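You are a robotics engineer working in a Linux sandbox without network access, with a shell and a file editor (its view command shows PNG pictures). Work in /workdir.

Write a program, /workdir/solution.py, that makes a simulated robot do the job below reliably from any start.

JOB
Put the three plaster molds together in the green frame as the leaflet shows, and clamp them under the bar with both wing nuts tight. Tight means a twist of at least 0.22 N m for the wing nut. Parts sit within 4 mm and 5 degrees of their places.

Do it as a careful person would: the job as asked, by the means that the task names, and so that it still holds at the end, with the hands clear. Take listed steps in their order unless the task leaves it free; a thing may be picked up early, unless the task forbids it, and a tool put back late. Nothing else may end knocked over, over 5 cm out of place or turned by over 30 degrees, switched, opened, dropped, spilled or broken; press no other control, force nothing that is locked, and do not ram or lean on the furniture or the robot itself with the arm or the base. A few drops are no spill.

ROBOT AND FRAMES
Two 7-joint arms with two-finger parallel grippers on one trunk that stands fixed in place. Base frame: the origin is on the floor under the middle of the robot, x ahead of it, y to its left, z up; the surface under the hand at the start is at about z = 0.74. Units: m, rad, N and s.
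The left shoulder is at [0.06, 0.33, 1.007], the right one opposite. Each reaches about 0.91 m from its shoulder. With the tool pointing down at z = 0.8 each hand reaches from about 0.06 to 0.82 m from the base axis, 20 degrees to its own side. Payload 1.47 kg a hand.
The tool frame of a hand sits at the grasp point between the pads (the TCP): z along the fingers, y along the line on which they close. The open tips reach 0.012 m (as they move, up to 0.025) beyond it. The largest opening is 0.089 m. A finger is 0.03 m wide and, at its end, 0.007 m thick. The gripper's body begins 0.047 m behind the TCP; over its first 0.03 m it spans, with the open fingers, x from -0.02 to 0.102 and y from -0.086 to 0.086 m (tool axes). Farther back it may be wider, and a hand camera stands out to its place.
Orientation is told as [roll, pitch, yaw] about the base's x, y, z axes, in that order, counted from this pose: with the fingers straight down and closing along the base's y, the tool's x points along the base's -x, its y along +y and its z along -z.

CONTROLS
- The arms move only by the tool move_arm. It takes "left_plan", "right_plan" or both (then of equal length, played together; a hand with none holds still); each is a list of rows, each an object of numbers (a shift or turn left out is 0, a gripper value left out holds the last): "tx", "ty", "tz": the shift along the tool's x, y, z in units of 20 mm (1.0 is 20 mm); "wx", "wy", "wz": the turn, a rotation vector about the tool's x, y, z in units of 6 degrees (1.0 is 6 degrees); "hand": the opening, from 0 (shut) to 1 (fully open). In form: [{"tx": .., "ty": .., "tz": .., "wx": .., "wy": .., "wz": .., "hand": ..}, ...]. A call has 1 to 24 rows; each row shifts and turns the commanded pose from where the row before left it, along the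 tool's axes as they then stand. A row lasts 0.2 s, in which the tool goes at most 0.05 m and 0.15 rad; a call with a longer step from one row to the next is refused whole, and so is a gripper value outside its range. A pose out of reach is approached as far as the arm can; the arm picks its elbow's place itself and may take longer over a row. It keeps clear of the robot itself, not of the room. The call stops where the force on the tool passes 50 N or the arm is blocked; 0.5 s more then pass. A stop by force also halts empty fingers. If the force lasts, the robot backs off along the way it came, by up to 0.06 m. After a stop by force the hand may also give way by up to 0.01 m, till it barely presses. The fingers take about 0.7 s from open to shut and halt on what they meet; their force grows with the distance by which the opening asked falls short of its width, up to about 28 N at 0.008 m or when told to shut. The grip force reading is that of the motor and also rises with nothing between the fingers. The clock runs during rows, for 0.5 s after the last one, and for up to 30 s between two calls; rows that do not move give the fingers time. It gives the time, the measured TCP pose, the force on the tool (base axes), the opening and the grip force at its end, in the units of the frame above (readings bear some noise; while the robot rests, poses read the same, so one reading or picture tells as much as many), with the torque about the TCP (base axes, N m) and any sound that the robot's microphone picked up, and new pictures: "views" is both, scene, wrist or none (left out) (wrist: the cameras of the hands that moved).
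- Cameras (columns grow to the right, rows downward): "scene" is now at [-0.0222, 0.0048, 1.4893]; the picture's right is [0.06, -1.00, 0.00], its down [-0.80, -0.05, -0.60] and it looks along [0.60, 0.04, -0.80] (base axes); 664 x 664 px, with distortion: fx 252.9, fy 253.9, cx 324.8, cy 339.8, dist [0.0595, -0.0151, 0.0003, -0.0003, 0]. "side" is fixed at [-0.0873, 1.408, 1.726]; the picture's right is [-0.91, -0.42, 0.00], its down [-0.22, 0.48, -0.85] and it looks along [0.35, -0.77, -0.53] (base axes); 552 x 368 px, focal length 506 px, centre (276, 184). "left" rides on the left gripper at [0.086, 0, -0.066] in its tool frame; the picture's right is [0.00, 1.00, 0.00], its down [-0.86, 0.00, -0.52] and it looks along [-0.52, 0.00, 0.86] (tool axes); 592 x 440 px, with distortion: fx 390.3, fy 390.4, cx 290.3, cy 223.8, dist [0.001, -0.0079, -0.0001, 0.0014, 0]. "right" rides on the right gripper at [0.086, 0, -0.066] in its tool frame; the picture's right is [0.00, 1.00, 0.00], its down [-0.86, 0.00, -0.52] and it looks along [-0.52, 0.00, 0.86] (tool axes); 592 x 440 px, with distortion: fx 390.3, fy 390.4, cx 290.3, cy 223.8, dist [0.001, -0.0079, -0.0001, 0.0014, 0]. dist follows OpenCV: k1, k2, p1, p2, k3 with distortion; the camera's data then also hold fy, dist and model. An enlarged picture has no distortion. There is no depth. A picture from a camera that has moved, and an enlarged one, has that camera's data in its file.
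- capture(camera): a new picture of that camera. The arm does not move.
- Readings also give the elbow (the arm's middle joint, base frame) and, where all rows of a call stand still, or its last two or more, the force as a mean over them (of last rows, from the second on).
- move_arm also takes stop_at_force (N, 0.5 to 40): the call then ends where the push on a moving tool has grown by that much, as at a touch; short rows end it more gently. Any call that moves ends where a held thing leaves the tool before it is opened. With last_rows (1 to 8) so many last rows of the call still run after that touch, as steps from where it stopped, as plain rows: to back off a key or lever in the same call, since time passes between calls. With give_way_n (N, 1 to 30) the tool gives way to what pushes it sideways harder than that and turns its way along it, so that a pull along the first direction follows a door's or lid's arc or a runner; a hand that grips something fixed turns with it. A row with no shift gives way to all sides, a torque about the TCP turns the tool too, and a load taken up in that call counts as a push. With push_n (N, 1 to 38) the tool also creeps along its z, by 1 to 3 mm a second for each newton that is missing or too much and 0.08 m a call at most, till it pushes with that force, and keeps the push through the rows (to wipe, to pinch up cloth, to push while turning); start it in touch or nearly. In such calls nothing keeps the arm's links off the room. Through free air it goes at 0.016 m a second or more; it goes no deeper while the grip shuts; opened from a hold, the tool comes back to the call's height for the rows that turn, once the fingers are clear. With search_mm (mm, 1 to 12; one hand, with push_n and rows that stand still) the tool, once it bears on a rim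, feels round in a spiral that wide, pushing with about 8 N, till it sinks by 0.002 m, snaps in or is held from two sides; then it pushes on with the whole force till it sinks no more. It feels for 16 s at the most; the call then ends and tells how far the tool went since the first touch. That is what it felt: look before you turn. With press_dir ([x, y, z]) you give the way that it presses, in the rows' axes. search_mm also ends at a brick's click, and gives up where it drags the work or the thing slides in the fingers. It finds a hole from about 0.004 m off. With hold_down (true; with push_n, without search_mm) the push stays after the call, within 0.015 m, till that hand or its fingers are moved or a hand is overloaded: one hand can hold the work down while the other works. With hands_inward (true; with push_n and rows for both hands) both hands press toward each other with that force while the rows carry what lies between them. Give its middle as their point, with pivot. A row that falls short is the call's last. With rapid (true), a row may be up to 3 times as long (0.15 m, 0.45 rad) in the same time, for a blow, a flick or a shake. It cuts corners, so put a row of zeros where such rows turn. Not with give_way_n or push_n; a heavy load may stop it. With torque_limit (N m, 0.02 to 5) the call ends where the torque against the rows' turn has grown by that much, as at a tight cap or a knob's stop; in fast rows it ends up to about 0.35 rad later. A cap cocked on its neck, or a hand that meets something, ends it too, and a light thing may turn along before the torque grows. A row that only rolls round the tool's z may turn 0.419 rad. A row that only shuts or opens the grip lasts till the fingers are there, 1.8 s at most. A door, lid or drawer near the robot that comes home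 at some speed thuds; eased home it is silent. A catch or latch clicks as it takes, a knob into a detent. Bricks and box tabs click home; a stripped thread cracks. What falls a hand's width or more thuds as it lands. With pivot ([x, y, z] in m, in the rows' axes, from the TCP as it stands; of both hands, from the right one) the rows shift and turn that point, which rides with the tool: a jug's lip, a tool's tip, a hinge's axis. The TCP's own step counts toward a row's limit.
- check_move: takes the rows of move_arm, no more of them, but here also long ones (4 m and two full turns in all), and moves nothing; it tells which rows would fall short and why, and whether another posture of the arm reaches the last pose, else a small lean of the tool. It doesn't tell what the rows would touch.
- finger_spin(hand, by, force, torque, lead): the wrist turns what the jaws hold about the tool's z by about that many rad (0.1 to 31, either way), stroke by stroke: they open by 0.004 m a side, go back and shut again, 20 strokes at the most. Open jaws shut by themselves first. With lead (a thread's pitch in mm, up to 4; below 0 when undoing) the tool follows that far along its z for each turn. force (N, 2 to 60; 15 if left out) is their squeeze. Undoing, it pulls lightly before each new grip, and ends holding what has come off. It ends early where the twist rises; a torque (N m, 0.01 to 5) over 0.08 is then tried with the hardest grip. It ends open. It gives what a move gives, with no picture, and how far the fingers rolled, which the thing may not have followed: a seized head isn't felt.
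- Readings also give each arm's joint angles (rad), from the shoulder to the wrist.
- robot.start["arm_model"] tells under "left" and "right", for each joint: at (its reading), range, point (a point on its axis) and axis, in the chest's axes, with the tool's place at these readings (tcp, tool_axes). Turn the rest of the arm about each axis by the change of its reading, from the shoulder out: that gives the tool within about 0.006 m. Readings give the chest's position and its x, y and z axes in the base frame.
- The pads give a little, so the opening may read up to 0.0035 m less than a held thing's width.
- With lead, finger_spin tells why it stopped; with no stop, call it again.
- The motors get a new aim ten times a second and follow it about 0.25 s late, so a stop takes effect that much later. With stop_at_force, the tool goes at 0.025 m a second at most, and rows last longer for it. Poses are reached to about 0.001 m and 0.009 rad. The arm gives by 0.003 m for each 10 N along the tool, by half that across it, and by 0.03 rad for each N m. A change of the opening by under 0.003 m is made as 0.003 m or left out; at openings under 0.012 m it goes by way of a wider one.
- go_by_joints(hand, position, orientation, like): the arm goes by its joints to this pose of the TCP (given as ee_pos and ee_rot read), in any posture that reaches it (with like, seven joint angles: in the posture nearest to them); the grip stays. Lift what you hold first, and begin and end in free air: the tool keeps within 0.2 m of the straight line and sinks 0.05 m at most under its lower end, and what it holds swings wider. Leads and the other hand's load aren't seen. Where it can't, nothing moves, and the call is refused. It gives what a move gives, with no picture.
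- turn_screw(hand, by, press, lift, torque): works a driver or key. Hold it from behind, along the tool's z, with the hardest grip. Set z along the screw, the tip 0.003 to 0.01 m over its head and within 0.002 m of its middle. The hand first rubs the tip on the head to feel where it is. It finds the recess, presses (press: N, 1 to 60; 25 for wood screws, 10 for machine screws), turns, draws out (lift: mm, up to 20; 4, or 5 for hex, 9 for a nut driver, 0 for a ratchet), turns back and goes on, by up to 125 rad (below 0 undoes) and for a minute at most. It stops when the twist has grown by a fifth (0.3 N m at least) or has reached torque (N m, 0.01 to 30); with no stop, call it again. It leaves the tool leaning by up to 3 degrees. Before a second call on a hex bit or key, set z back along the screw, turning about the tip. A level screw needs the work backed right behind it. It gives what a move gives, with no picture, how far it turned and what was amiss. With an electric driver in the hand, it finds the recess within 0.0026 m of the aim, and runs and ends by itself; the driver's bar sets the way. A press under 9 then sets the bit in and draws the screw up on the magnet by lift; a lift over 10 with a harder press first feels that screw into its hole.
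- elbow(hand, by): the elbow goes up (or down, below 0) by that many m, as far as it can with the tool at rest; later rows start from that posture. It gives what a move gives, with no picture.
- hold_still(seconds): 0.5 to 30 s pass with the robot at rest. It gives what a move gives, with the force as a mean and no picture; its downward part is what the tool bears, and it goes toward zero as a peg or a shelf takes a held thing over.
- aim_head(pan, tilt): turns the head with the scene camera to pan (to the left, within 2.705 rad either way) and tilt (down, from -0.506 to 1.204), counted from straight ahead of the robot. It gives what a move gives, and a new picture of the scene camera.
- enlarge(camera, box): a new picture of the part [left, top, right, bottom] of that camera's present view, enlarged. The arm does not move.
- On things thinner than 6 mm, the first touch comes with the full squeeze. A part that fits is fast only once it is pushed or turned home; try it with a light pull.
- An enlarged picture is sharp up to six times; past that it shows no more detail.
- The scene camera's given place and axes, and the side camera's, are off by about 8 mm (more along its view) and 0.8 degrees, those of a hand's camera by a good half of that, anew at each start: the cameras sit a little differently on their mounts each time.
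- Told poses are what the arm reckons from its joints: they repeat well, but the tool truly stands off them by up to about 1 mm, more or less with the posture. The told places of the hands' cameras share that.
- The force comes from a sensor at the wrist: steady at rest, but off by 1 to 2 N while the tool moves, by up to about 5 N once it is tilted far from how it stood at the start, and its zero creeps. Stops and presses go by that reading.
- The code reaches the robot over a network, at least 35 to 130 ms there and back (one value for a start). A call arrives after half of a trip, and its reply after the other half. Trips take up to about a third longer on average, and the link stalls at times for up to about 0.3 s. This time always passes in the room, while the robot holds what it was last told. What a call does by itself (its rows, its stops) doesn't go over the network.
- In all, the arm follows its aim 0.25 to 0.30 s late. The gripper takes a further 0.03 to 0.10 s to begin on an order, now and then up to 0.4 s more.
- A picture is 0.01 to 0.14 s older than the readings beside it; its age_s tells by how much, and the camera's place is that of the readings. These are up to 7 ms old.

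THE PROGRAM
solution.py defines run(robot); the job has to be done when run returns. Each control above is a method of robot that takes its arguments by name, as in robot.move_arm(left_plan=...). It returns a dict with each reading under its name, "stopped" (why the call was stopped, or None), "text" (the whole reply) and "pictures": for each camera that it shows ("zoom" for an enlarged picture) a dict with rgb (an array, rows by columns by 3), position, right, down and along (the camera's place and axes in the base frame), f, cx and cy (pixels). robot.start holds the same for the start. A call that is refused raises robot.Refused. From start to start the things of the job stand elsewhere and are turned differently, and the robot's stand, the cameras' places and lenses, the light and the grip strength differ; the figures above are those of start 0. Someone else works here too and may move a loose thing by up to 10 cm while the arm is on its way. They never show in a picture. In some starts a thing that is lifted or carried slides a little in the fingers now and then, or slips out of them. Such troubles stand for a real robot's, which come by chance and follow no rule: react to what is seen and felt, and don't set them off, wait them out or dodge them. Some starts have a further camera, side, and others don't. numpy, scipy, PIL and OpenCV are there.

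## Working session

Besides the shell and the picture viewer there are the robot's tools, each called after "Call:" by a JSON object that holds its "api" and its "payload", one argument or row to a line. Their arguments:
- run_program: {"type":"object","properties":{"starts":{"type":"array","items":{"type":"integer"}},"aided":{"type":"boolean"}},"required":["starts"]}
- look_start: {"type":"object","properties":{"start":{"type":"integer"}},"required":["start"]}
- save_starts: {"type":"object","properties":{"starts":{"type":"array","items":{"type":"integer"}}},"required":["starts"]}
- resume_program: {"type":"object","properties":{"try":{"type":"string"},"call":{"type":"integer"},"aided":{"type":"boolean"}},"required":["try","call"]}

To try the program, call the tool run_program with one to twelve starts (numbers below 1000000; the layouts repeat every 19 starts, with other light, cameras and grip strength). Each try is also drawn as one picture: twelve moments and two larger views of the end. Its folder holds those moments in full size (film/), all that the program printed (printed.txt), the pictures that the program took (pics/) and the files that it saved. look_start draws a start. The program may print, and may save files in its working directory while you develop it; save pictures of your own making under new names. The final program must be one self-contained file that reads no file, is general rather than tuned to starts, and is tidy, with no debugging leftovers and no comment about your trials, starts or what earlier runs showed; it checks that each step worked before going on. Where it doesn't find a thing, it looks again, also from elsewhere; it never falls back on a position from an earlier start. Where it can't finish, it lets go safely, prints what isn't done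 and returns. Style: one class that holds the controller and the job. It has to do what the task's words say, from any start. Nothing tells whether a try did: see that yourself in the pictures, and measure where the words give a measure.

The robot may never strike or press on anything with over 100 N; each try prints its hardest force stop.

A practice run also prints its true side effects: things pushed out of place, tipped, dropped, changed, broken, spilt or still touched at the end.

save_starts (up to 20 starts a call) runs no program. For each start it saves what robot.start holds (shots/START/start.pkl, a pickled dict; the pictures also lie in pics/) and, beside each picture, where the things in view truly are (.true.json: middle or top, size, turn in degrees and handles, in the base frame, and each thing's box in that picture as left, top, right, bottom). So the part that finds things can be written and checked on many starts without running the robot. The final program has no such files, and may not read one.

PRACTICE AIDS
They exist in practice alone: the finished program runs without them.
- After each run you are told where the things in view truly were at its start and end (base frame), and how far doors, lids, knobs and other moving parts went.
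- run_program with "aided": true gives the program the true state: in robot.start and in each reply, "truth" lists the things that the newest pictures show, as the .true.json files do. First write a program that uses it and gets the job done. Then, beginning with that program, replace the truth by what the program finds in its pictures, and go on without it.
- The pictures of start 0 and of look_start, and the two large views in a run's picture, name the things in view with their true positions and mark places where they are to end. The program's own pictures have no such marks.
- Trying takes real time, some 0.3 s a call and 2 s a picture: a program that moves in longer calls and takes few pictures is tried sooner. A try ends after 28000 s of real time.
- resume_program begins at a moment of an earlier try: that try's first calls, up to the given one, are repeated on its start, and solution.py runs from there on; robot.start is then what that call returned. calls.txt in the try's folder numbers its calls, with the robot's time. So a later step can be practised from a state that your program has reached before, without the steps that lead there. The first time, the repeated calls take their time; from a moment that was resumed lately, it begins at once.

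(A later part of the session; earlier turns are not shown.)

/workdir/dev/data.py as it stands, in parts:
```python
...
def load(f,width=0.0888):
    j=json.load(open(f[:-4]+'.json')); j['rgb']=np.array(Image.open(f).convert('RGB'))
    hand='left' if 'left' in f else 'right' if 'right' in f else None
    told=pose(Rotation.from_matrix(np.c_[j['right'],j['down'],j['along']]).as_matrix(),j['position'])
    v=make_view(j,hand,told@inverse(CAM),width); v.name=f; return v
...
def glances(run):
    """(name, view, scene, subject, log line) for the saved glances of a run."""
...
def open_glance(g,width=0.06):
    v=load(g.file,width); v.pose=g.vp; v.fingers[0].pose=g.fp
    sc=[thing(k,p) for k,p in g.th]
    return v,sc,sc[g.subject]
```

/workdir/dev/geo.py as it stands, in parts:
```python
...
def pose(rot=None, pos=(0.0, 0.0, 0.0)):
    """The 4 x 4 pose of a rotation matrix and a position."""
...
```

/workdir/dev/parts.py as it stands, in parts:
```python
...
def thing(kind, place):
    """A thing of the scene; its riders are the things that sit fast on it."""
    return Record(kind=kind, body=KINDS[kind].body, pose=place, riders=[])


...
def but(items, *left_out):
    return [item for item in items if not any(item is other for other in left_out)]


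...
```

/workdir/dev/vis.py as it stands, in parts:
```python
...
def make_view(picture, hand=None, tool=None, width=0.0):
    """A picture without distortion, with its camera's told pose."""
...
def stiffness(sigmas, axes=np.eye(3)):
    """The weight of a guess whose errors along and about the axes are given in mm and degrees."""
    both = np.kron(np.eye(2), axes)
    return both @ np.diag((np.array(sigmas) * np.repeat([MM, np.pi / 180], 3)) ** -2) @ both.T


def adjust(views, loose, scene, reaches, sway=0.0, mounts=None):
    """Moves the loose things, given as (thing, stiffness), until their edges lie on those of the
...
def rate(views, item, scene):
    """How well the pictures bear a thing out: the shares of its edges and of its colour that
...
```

View /tmp/a.png

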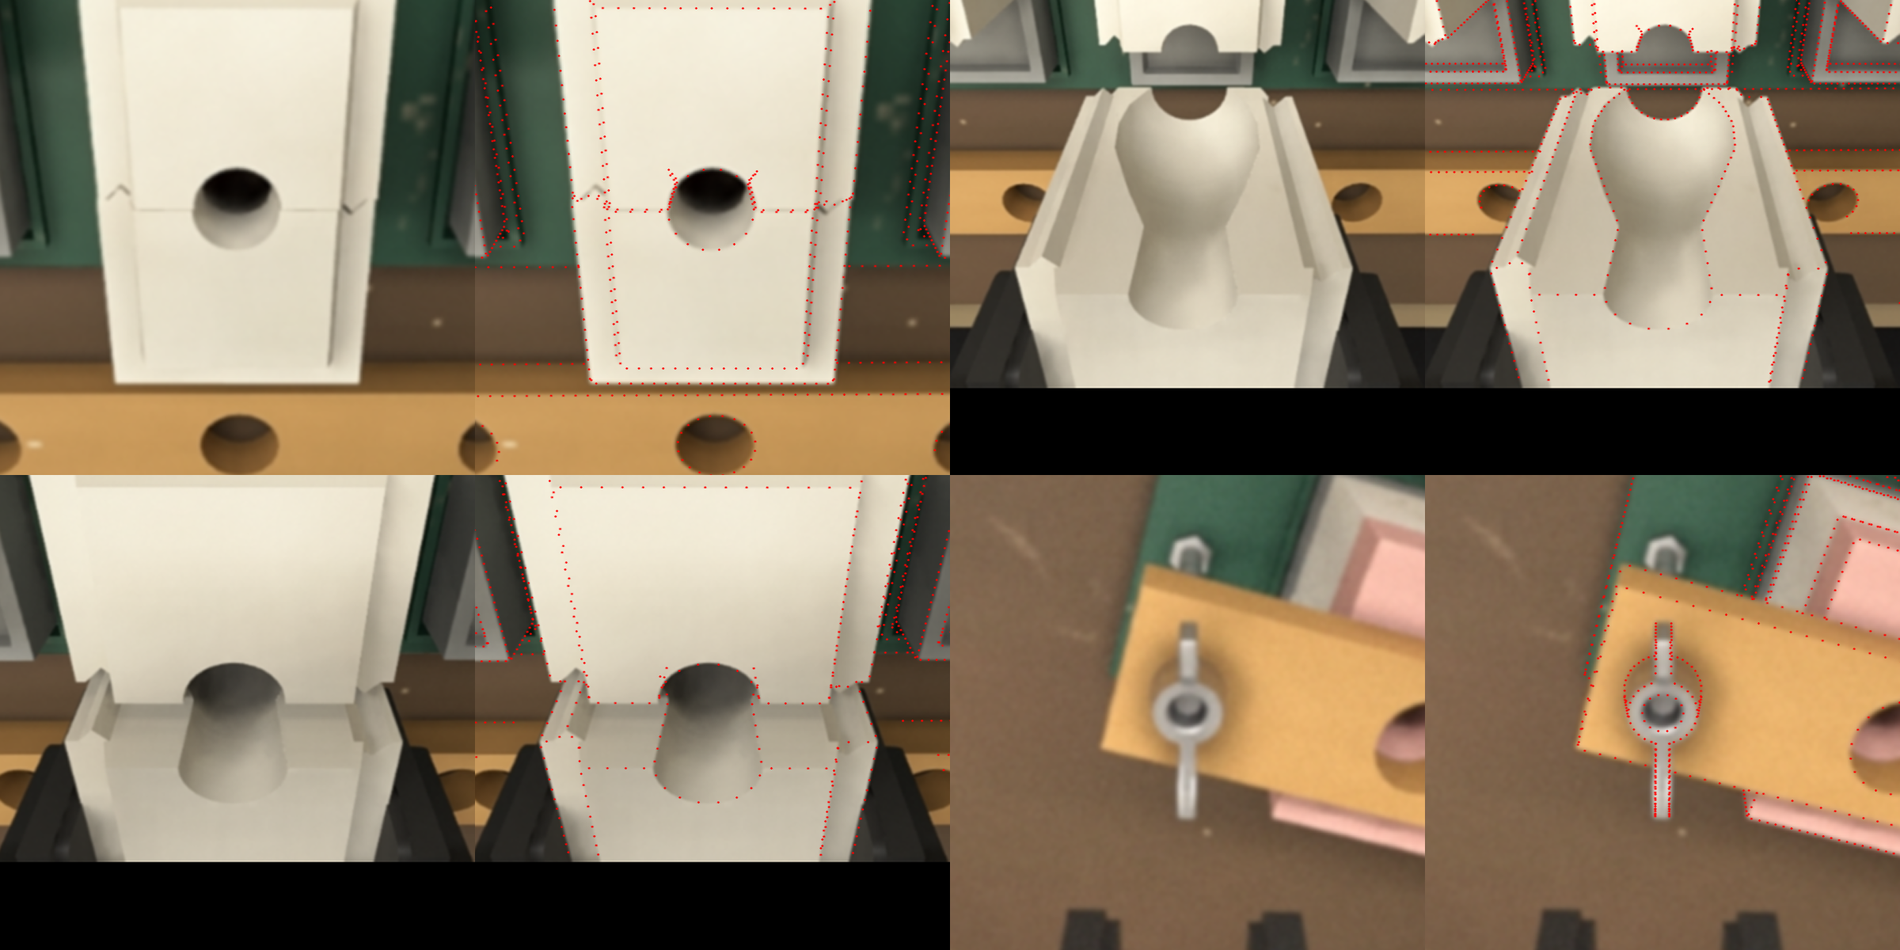

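```bash
cd /workdir/dev; cat > /tmp/c.py <<'EOF'
from data import *
import vis
G=glances('/workdir/runs/013_start1')
Z={'foot':(763,773,751),'half':(785,812,773),'collar':(764,853),'nut':(764,752,895),'bar':(761,874)}
res={}
for n,g in G.items():
    v,sc,it=open_glance(g)
    tcp=g.fp[:3,3]
    if np.linalg.norm(tcp-it.pose[:3,3])<0.06 or it.pose[2,2]<0.998: continue
    z=min(Z[it.kind],key=lambda z:abs(z-1000*it.pose[2,3]))
    if abs(z-1000*it.pose[2,3])>3.5 or (it.kind=='nut' and z==895): continue
    raw=np.array(Image.open(g.file).convert('RGB')); j=json.load(open(g.file[:-4]+'.json'))
    row=[]
    for gam in (1,1.5,2.2,3):
        j['rgb']=(255*(raw/255.0)**gam).astype(np.float32)
        w=make_view(j,v.hand,g.fp,0.066); w.pose=g.vp
        t=thing(it.kind,it.pose); adjust([w],[(t,stiffness([9,9,9,3,3,4]))],but(sc,it),(5,4,4,3,3))
        f=thing('frame',sc[0].pose); adjust([w],[(f,stiffness([3,3,3,.15,.15,1]))],sc[1:],(5,4,4,3,3))
        row+=[1000*t.pose[2,3]-z, 1000*f.pose[2,3]-752 if rate([w],f,sc[1:]).length>1.2 else np.nan]
    res.setdefault((v.hand,it.kind,z),[]).append(row)
for k in sorted(res): r=np.array(res[k]); print(k,len(r),'part',np.nanmean(r,0)[::2],'sd',r.std(0)[::2],'frame',np.nanmean(r,0)[1::2])
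EOF
./py /tmp/c.py 2>&1 | grep -v -i warn
```

```text
  for k in sorted(res): r=np.array(res[k]); print(k,len(r),'part',np.nanmean(r,0)[::2],'sd',r.std(0)[::2],'frame',np.nanmean(r,0)[1::2])
('left', 'foot', 763) 5 part [ 0.28  0.12 -0.1  -0.31] sd [0.27 0.26 0.24 0.22] frame [nan nan nan nan]
('left', 'foot', 773) 3 part [ 0.52  0.36  0.11 -0.18] sd [0.09 0.13 0.14 0.13] frame [-0.04 -0.06 -0.15 -0.42]
('left', 'half', 785) 6 part [1.42 1.2  0.92 0.68] sd [0.29 0.25 0.24 0.26] frame [nan nan nan nan]
('left', 'half', 812) 21 part [2.05 1.75 1.4  1.08] sd [0.16 0.16 0.16 0.16] frame [-0.47 -0.35 -0.26 -0.38]
('right', 'bar', 761) 1 part [2.14 2.03 1.87 1.7 ] sd [0. 0. 0. 0.] frame [nan nan nan nan]
('right', 'bar', 874) 1 part [1.18 1.15 1.1  1.05] sd [0. 0. 0. 0.] frame [nan nan nan nan]
('right', 'collar', 764) 1 part [1.07 0.94 0.78 0.61] sd [0. 0. 0. 0.] frame [nan nan nan nan]
('right', 'collar', 853) 3 part [ 0.24  0.16  0.06 -0.03] sd [0.12 0.11 0.1  0.11] frame [0.27 0.25 0.24 0.31]
('right', 'half', 773) 1 part [2.49 2.44 2.39 2.36] sd [0. 0. 0. 0.] frame [nan nan nan nan]
('right', 'half', 785) 3 part [2.09 2.01 1.92 1.83] sd [0.37 0.38 0.39 0.39] frame [nan nan nan nan]
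('right', 'half', 812) 11 part [2.36 2.25 2.14 2.04] sd [0.38 0.37 0.36 0.35] frame [0.05 0.07 0.09 0.27]
('right', 'nut', 752) 1 part [ 0.89  0.65  0.33 -0.17] sd [0. 0. 0. 0.] frame [nan nan nan nan]
('right', 'nut', 764) 2 part [3.5  3.17 2.64 1.9 ] sd [0.08 0.17 0.6  0.85] frame [1.42 1.29 0.55 0.27]
```

```bash
cd /workdir/dev; ls -la; wc -l *.py; cat geo.py parts.py
```

```text
total 172
drwxr-xr-x 2 agent agent  4096 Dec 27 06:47 .
drwxr-xr-x 8 agent agent  4096 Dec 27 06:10 ..
-rw-r--r-- 1 agent agent  1898 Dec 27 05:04 base.py
-rw-r--r-- 1 agent agent   469 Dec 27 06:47 build.py
-rw-r--r-- 1 agent agent  2060 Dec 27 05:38 collect.py
-rw-r--r-- 1 agent agent  4054 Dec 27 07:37 data.py
-rw-r--r-- 1 agent agent   915 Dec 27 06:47 dbg.py
-rw-r--r-- 1 agent agent  3596 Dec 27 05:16 dimfit.py
-rw-r--r-- 1 agent agent  5070 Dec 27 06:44 geo.py
-rw-r--r-- 1 agent agent 28206 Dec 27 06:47 job.py
-rw-r--r-- 1 agent agent  5032 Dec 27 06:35 kin.py
-rw-r--r-- 1 agent agent  1568 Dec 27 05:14 meas.py
-rw-r--r-- 1 agent agent  3293 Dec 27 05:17 models.py
-rw-r--r-- 1 agent agent   518 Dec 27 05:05 mont.py
-rw-r--r-- 1 agent agent  6285 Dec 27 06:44 parts.py
-rw-r--r-- 1 agent agent 16585 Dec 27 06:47 plan.py
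-rwxr-xr-x 1 agent agent   113 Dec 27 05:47 py
-rw-r--r-- 1 agent agent  1295 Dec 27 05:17 t1.py
-rw-r--r-- 1 agent agent 23759 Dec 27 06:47 vis.py
-rw-r--r-- 1 agent agent 21417 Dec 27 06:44 vis_old.py
    41 base.py
    10 build.py
    33 collect.py
    67 data.py
    17 dbg.py
    53 dimfit.py
   149 geo.py
   549 job.py
    92 kin.py
    31 meas.py
    55 models.py
    12 mont.py
   141 parts.py
   335 plan.py
    14 t1.py
   443 vis.py
   394 vis_old.py
  2436 total
from functools import lru_cache
from itertools import product
from types import SimpleNamespace as Record

import cv2
import numpy as np
from numpy.lib.stride_tricks import sliding_window_view
from scipy.spatial import ConvexHull
from scipy.spatial.transform import Rotation

MM = 0.001
UP = np.array([0.0, 0.0, 1.0])


# ---------------------------------------------------------------- poses

def pose(rot=None, pos=(0.0, 0.0, 0.0)):
    """The 4 x 4 pose of a rotation matrix and a position."""
    out = np.eye(4)
    if rot is not None:
        out[:3, :3] = rot
    out[:3, 3] = pos
    return out


def turn(axis, degrees):
    return pose(Rotation.from_euler(axis, degrees, degrees=True).as_matrix())


def shift(x=0.0, y=0.0, z=0.0):
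    return pose(None, (x, y, z))


def inverse(a):
    return pose(a[:3, :3].T, -a[:3, :3].T @ a[:3, 3])


def moved(a, points):
    return points @ a[:3, :3].T + a[:3, 3]


def from_twist(v):
    return pose(Rotation.from_rotvec(v[3:]).as_matrix(), v[:3])


def to_twist(a):
    return np.r_[a[:3, 3], Rotation.from_matrix(a[:3, :3]).as_rotvec()]


def apart(a, b):
    """Distance (m) and angle (degrees) between two poses."""
    v = to_twist(inverse(a) @ b)
    return np.linalg.norm(v[:3]), np.degrees(np.linalg.norm(v[3:]))


def heading(a, axis=0):
    """The yaw (degrees) of one of a pose's axes."""
    return np.degrees(np.arctan2(a[1, axis], a[0, axis]))


def unit(v):
    return v / (np.linalg.norm(v, axis=-1, keepdims=True) + 1e-12)


# ---------------------------------------------------------------- shapes (given in mm)

def rect(x0, x1, y0, y1, z):
    return np.array([[x0, y0, z], [x1, y0, z], [x1, y1, z], [x0, y1, z]], float)


def plate(wide, deep, z, x=0.0):
    return rect(x - wide / 2, x + wide / 2, -deep / 2, deep / 2, z)


def ring(radius, z, x=0.0, count=20):
    a = np.arange(count) * 2 * np.pi / count
    return np.c_[x + radius * np.cos(a), radius * np.sin(a), np.full(count, z)]


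def block(x0, x1, y0, y1, z0, z1):
    return np.r_[rect(x0, x1, y0, y1, z0), rect(x0, x1, y0, y1, z1)]


def closed(loop):
    return np.r_[loop, loop[:1]]


def cage(low, high):
    """The edges of the prism between two loops."""
    return [closed(low), closed(high)] + [np.array(pair) for pair in zip(low, high)]


def along_lines(lines, step):
    """Evenly spaced points on polylines, and the lines' directions there."""
    points, tangents = [np.zeros((0, 3))], [np.zeros((0, 3))]
    for line in lines:
        for a, b in zip(line[:-1], line[1:]):
            count = max(1, int(round(np.linalg.norm(b - a) / step)))
            points.append(a + np.outer((np.arange(count) + 0.5) / count, b - a))
            tangents.append(np.tile(unit(b - a), (count, 1)))
    return np.vstack(points), np.vstack(tangents)


def shape(solids, lines, cones=(), step=2.5):
    """A body: convex solids that hide things, sharp edges, and cones (x, r0, z0, r1, z1)."""
    solids = [s * MM for s in solids]
    faces = [np.unique(np.round(ConvexHull(s).equations, 6) + 0.0, axis=0) for s in solids]
    most = max(len(f) for f in faces)
    planes = np.stack([np.resize(f, (most, 4)) for f in faces], axis=1).astype(np.float32)
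    points, tangents = along_lines(lines, step)
    corners = np.vstack(solids)
    return Record(solids=solids, planes=planes, points=points * MM, tangents=tangents, step=step * MM,
                  cones=np.array(cones) * MM, corners=corners[ConvexHull(corners).vertices],
                  low=corners.min(0), high=corners.max(0), radius=np.linalg.norm(corners, axis=1).max())


def heights(body, points):
    """How far points lie over the body's planes, by plane, solid and point."""
    return body.planes[..., :3] @ points.T.astype(np.float32) + body.planes[..., 3:]


def clearance(body, points):
    """About how far points are from the body; below 0 within it."""
    return heights(body, points).max(0).min(0)


def hidden(body, points, eye, skin=0.3 * MM):
    """Which points the body hides from the eye (all in the body's frame)."""
    start = heights(body, points) + skin
    rise = heights(body, eye[None]) + skin - start
    entering = rise < 0
    cut = -start / (rise + 1e-12)
    enter, leave = (cut * entering).max(0).clip(0), np.where(entering, 1, cut).min(0).clip(None, 1)
    return (enter < leave).any(0)


def seen_edges(body, eye):
    """The edge points and their directions that an eye (in the body's frame) sees."""
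    lines = []
    for x, r0, z0, r1, z1 in body.cones:
        out = eye[:2] - (x, 0.0)
        reach = (r0 + (r1 - r0) * (eye[2] - z0) / (z1 - z0)) / (np.linalg.norm(out) + 1e-9)
        for side in (-1, 1) if abs(reach) < 1 else ():
            a = np.arctan2(out[1], out[0]) + side * np.arccos(reach)
            lines.append(np.array([[x + r * np.cos(a), r * np.sin(a), z] for r, z in ((r0, z0), (r1, z1))]))
    points, tangents = along_lines(lines, body.step)
    points, tangents = np.vstack([body.points, points]), np.vstack([body.tangents, tangents])
    keep = ~hidden(body, points, eye)
    return points[keep], tangents[keep]
from geo import *
# ---------------------------------------------------------------- the things

TABLE, BOARD = 0.740, 0.752
POCKETS, STUDS = (-88, 0, 88), (-150, 150)


def frame_shape():
    solids, lines = [block(-168, 168, -56, 56, 0, 10)], cage(plate(336, 112, 0), plate(336, 112, 10))
    for x in POCKETS:
        for s in (-1, 1):
            solids.append(block(x + 27.5 * s, x + 30.5 * s, -46.5, 46.5, 0, 15))
            solids.append(block(x - 30.5, x + 30.5, 43.5 * s, 46.5 * s, 0, 15))
        lines += [closed(plate(55 + rim, 87 + rim, z, x)) for rim in (0, 6) for z in (10, 15)]
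    solids += [np.r_[ring(4, 0, x, 8), ring(4, 139, x, 8)] for x in STUDS]
    lines += [closed(ring(3, 139, x, 8)) for x in STUDS]
    return shape(solids, lines, [(x, 4, 20, 4, 137) for x in STUDS], 4)


def bar_shape():
    low, high = plate(336, 44, -9), plate(336, 44, 9)
    holes = [ring(13.5, 9, x) for x in POCKETS] + [ring(5, 9, x, 12) for x in STUDS]
    return shape([np.r_[low, high]], cage(low, high) + [closed(hole) for hole in holes], step=4)


def dished(height, side):
    """Solids and edges of a mold block with the tenons' recess in its top (1) or bottom (-1)."""
    z = side * height / 2
    back, face = plate(52, 84, -z), plate(52, 84, z)
    rim, floor = plate(41, 73, z), plate(38, 70, z - 5 * side)
    walls = [np.vstack([loop[[i - 1, i]] for loop in (back, face, rim, floor)]) for i in range(4)]
    return walls + [np.r_[back, plate(52, 84, z - 5 * side)]], cage(back, face) + cage(rim, floor)


def foot_shape():
    return shape(*dished(22, 1))


def collar_shape():
    solids, lines = dished(24, -1)
    return shape(solids, lines + [closed(ring(13, 12)), closed(ring(8, -7))])


def half_shape():
    """A mold half: the cavity faces -y, its neck is up, the ridge is at +x."""
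    cavity = [(9.8, -33), (14.2, -24), (16, -15), (15.4, -5), (7.05, 18.5), (7.9, 33)]
    outline = np.array([[-20, -21], [-26, -21], [-26, 21], [26, 21], [26, -21], [23.8, -21],
                        [21.7, -23], [20, -21]], float)
    ends = [np.c_[outline, np.full(len(outline), z)] for z in (-28, 28)]
    solids = [block(-26, 26, -5, 21, -28, 28)]
    lines = ends + [np.array([ends[0][i], ends[1][i]]) for i in (1, 2, 3, 4, 6)]
    for s, bore in ((-1, cavity[0][0]), (1, cavity[-1][0])):
        root, tip = rect(-20, 20, -21, 15, 28 * s), rect(-18.5, 18.5, -21, 13.5, 33 * s)
        mouth = ring(bore, 33 * s, 0, 16)[:9] - (0, 21, 0)
        lines += [root[[1, 2, 3, 0]], np.r_[mouth[:1], tip[[1, 2, 3, 0]], mouth[::-1]]]
        lines += [np.array(pair) for pair in zip(root, tip)]
        lines.append(np.array([[s * r, -21, z] for r, z in cavity]))
        solids.append(block(16 * s, 26 * s, -21, 21, -28, 28))
        solids.append(np.r_[rect(-20, 20, bore - 21, 15, 27 * s), rect(-18.5, 18.5, bore - 21, 13.5, 33 * s)])
        solids += [np.r_[rect(e * bore, e * 20, -21, 15, 28 * s), rect(e * bore, e * 18.5, -21, 13.5, 33 * s)]
                   for e in (-1, 1)]
    return shape(solids, lines)


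def nut_shape():
    """A wing nut; its origin is 12 mm over its base."""
    wing = [(8.7, -9.3), (14.9, -7.8), (23, 2.4), (21.8, 10.8), (14, 11.1), (7.3, 0.2)]
    solids = [np.r_[ring(9.5, -12, 0, 12), ring(8.1, 0.2, 0, 12)]]
    lines = [closed(ring(r, z, 0, 14)) for r, z in ((9.5, -12), (8.1, 0.2), (4.85, 0.2), (4.85, -12))]
    for s in (-1, 1):
        faces = [np.array([[s * x, y, z] for x, z in wing]) for y in (-1.65, 1.65)]
        solids.append(np.vstack(faces))
        lines += faces
    return shape(solids, lines, [(0, 9.5, -12, 8.1, 0.2)], 1.5)


def board_shape():
    """The board, and the table's front edge before it."""
    low, high = plate(780, 330, -12), plate(780, 330, 0)
    return shape([np.r_[low, high]], cage(low, high) + [rect(-390, 390, -205, 0, -12)[:2]], step=8)


def leaflet_shape():
    """The leaflet leans back (+y) on its wedge."""
    face = np.array([[-213, 0, 0], [213, 0, 0], [213, 160, 256], [-213, 160, 256]], float)
    wedge = np.r_[rect(-205, 205, 2, 190, 0), [[-205, 95, 150], [205, 95, 150]]]
    return shape([np.r_[face, face + (0, 2, -1)], wedge], [closed(face)], step=8)


def kind_of(body, tint, count, rests=((0, 0),), usual=1, twin=True):
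    """A kind of thing. Its rests are turns about its x and y, the usual ones first; a twin looks
    the same half a turn on."""
    return Record(body=body, tint=tint, count=count, rests=[turn("xy", rest) for rest in rests], usual=usual,
                  spins=[turn("z", a) for a in ((0, 180) if twin else (0,))])


ON_ANY_FACE = ((0, 0), (180, 0), (90, 0), (0, 90), (-90, 0), (0, -90))
KINDS = {"frame": kind_of(frame_shape(), "green", 1),
         "board": kind_of(board_shape(), None, 1),
         "leaflet": kind_of(leaflet_shape(), "pale", 1, twin=False),
         "bar": kind_of(bar_shape(), "yellow", 1),
         "foot": kind_of(foot_shape(), "pale", 3, ON_ANY_FACE[:4]),
         "half": kind_of(half_shape(), "pale", 6, ON_ANY_FACE, twin=False),
         "collar": kind_of(collar_shape(), "pink", 3, ON_ANY_FACE[:4]),
         "nut": kind_of(nut_shape(), "pale", 2, ((0, 0), (119, 0), (84, 0), (180, 0)), 2)}


def thing(kind, place):
    """A thing of the scene; its riders are the things that sit fast on it."""
    return Record(kind=kind, body=KINDS[kind].body, pose=place, riders=[])


def set_pose(item, place):
    for rider in item.riders:
        rider.pose = place @ inverse(item.pose) @ rider.pose
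    item.pose = place


def but(items, *left_out):
    return [item for item in items if not any(item is other for other in left_out)]


def lowest(body, place):
    return moved(place, body.corners)[:, 2].min()


def set_on(body, rotation, x, y, z):
    """The pose of a body, so turned, that stands at (x, y) on a surface of height z."""
    return shift(x, y, z - lowest(body, rotation)) @ rotation


def slots(kind, xs, y, z, yaw=0):
    return kind, [shift(x * MM, y * MM, z * MM) @ turn("z", yaw) for x in xs]


STEPS = {"feet": slots("foot", POCKETS, 0, 21),
         "far halves": slots("half", POCKETS, 21, 60),
         "near halves": slots("half", POCKETS, -21, 60, 180),
         "collars": slots("collar", POCKETS, 0, 101),
         "bar": slots("bar", (0,), 0, 122),
         "wing nuts": slots("nut", STUDS, 0, 150)}
```

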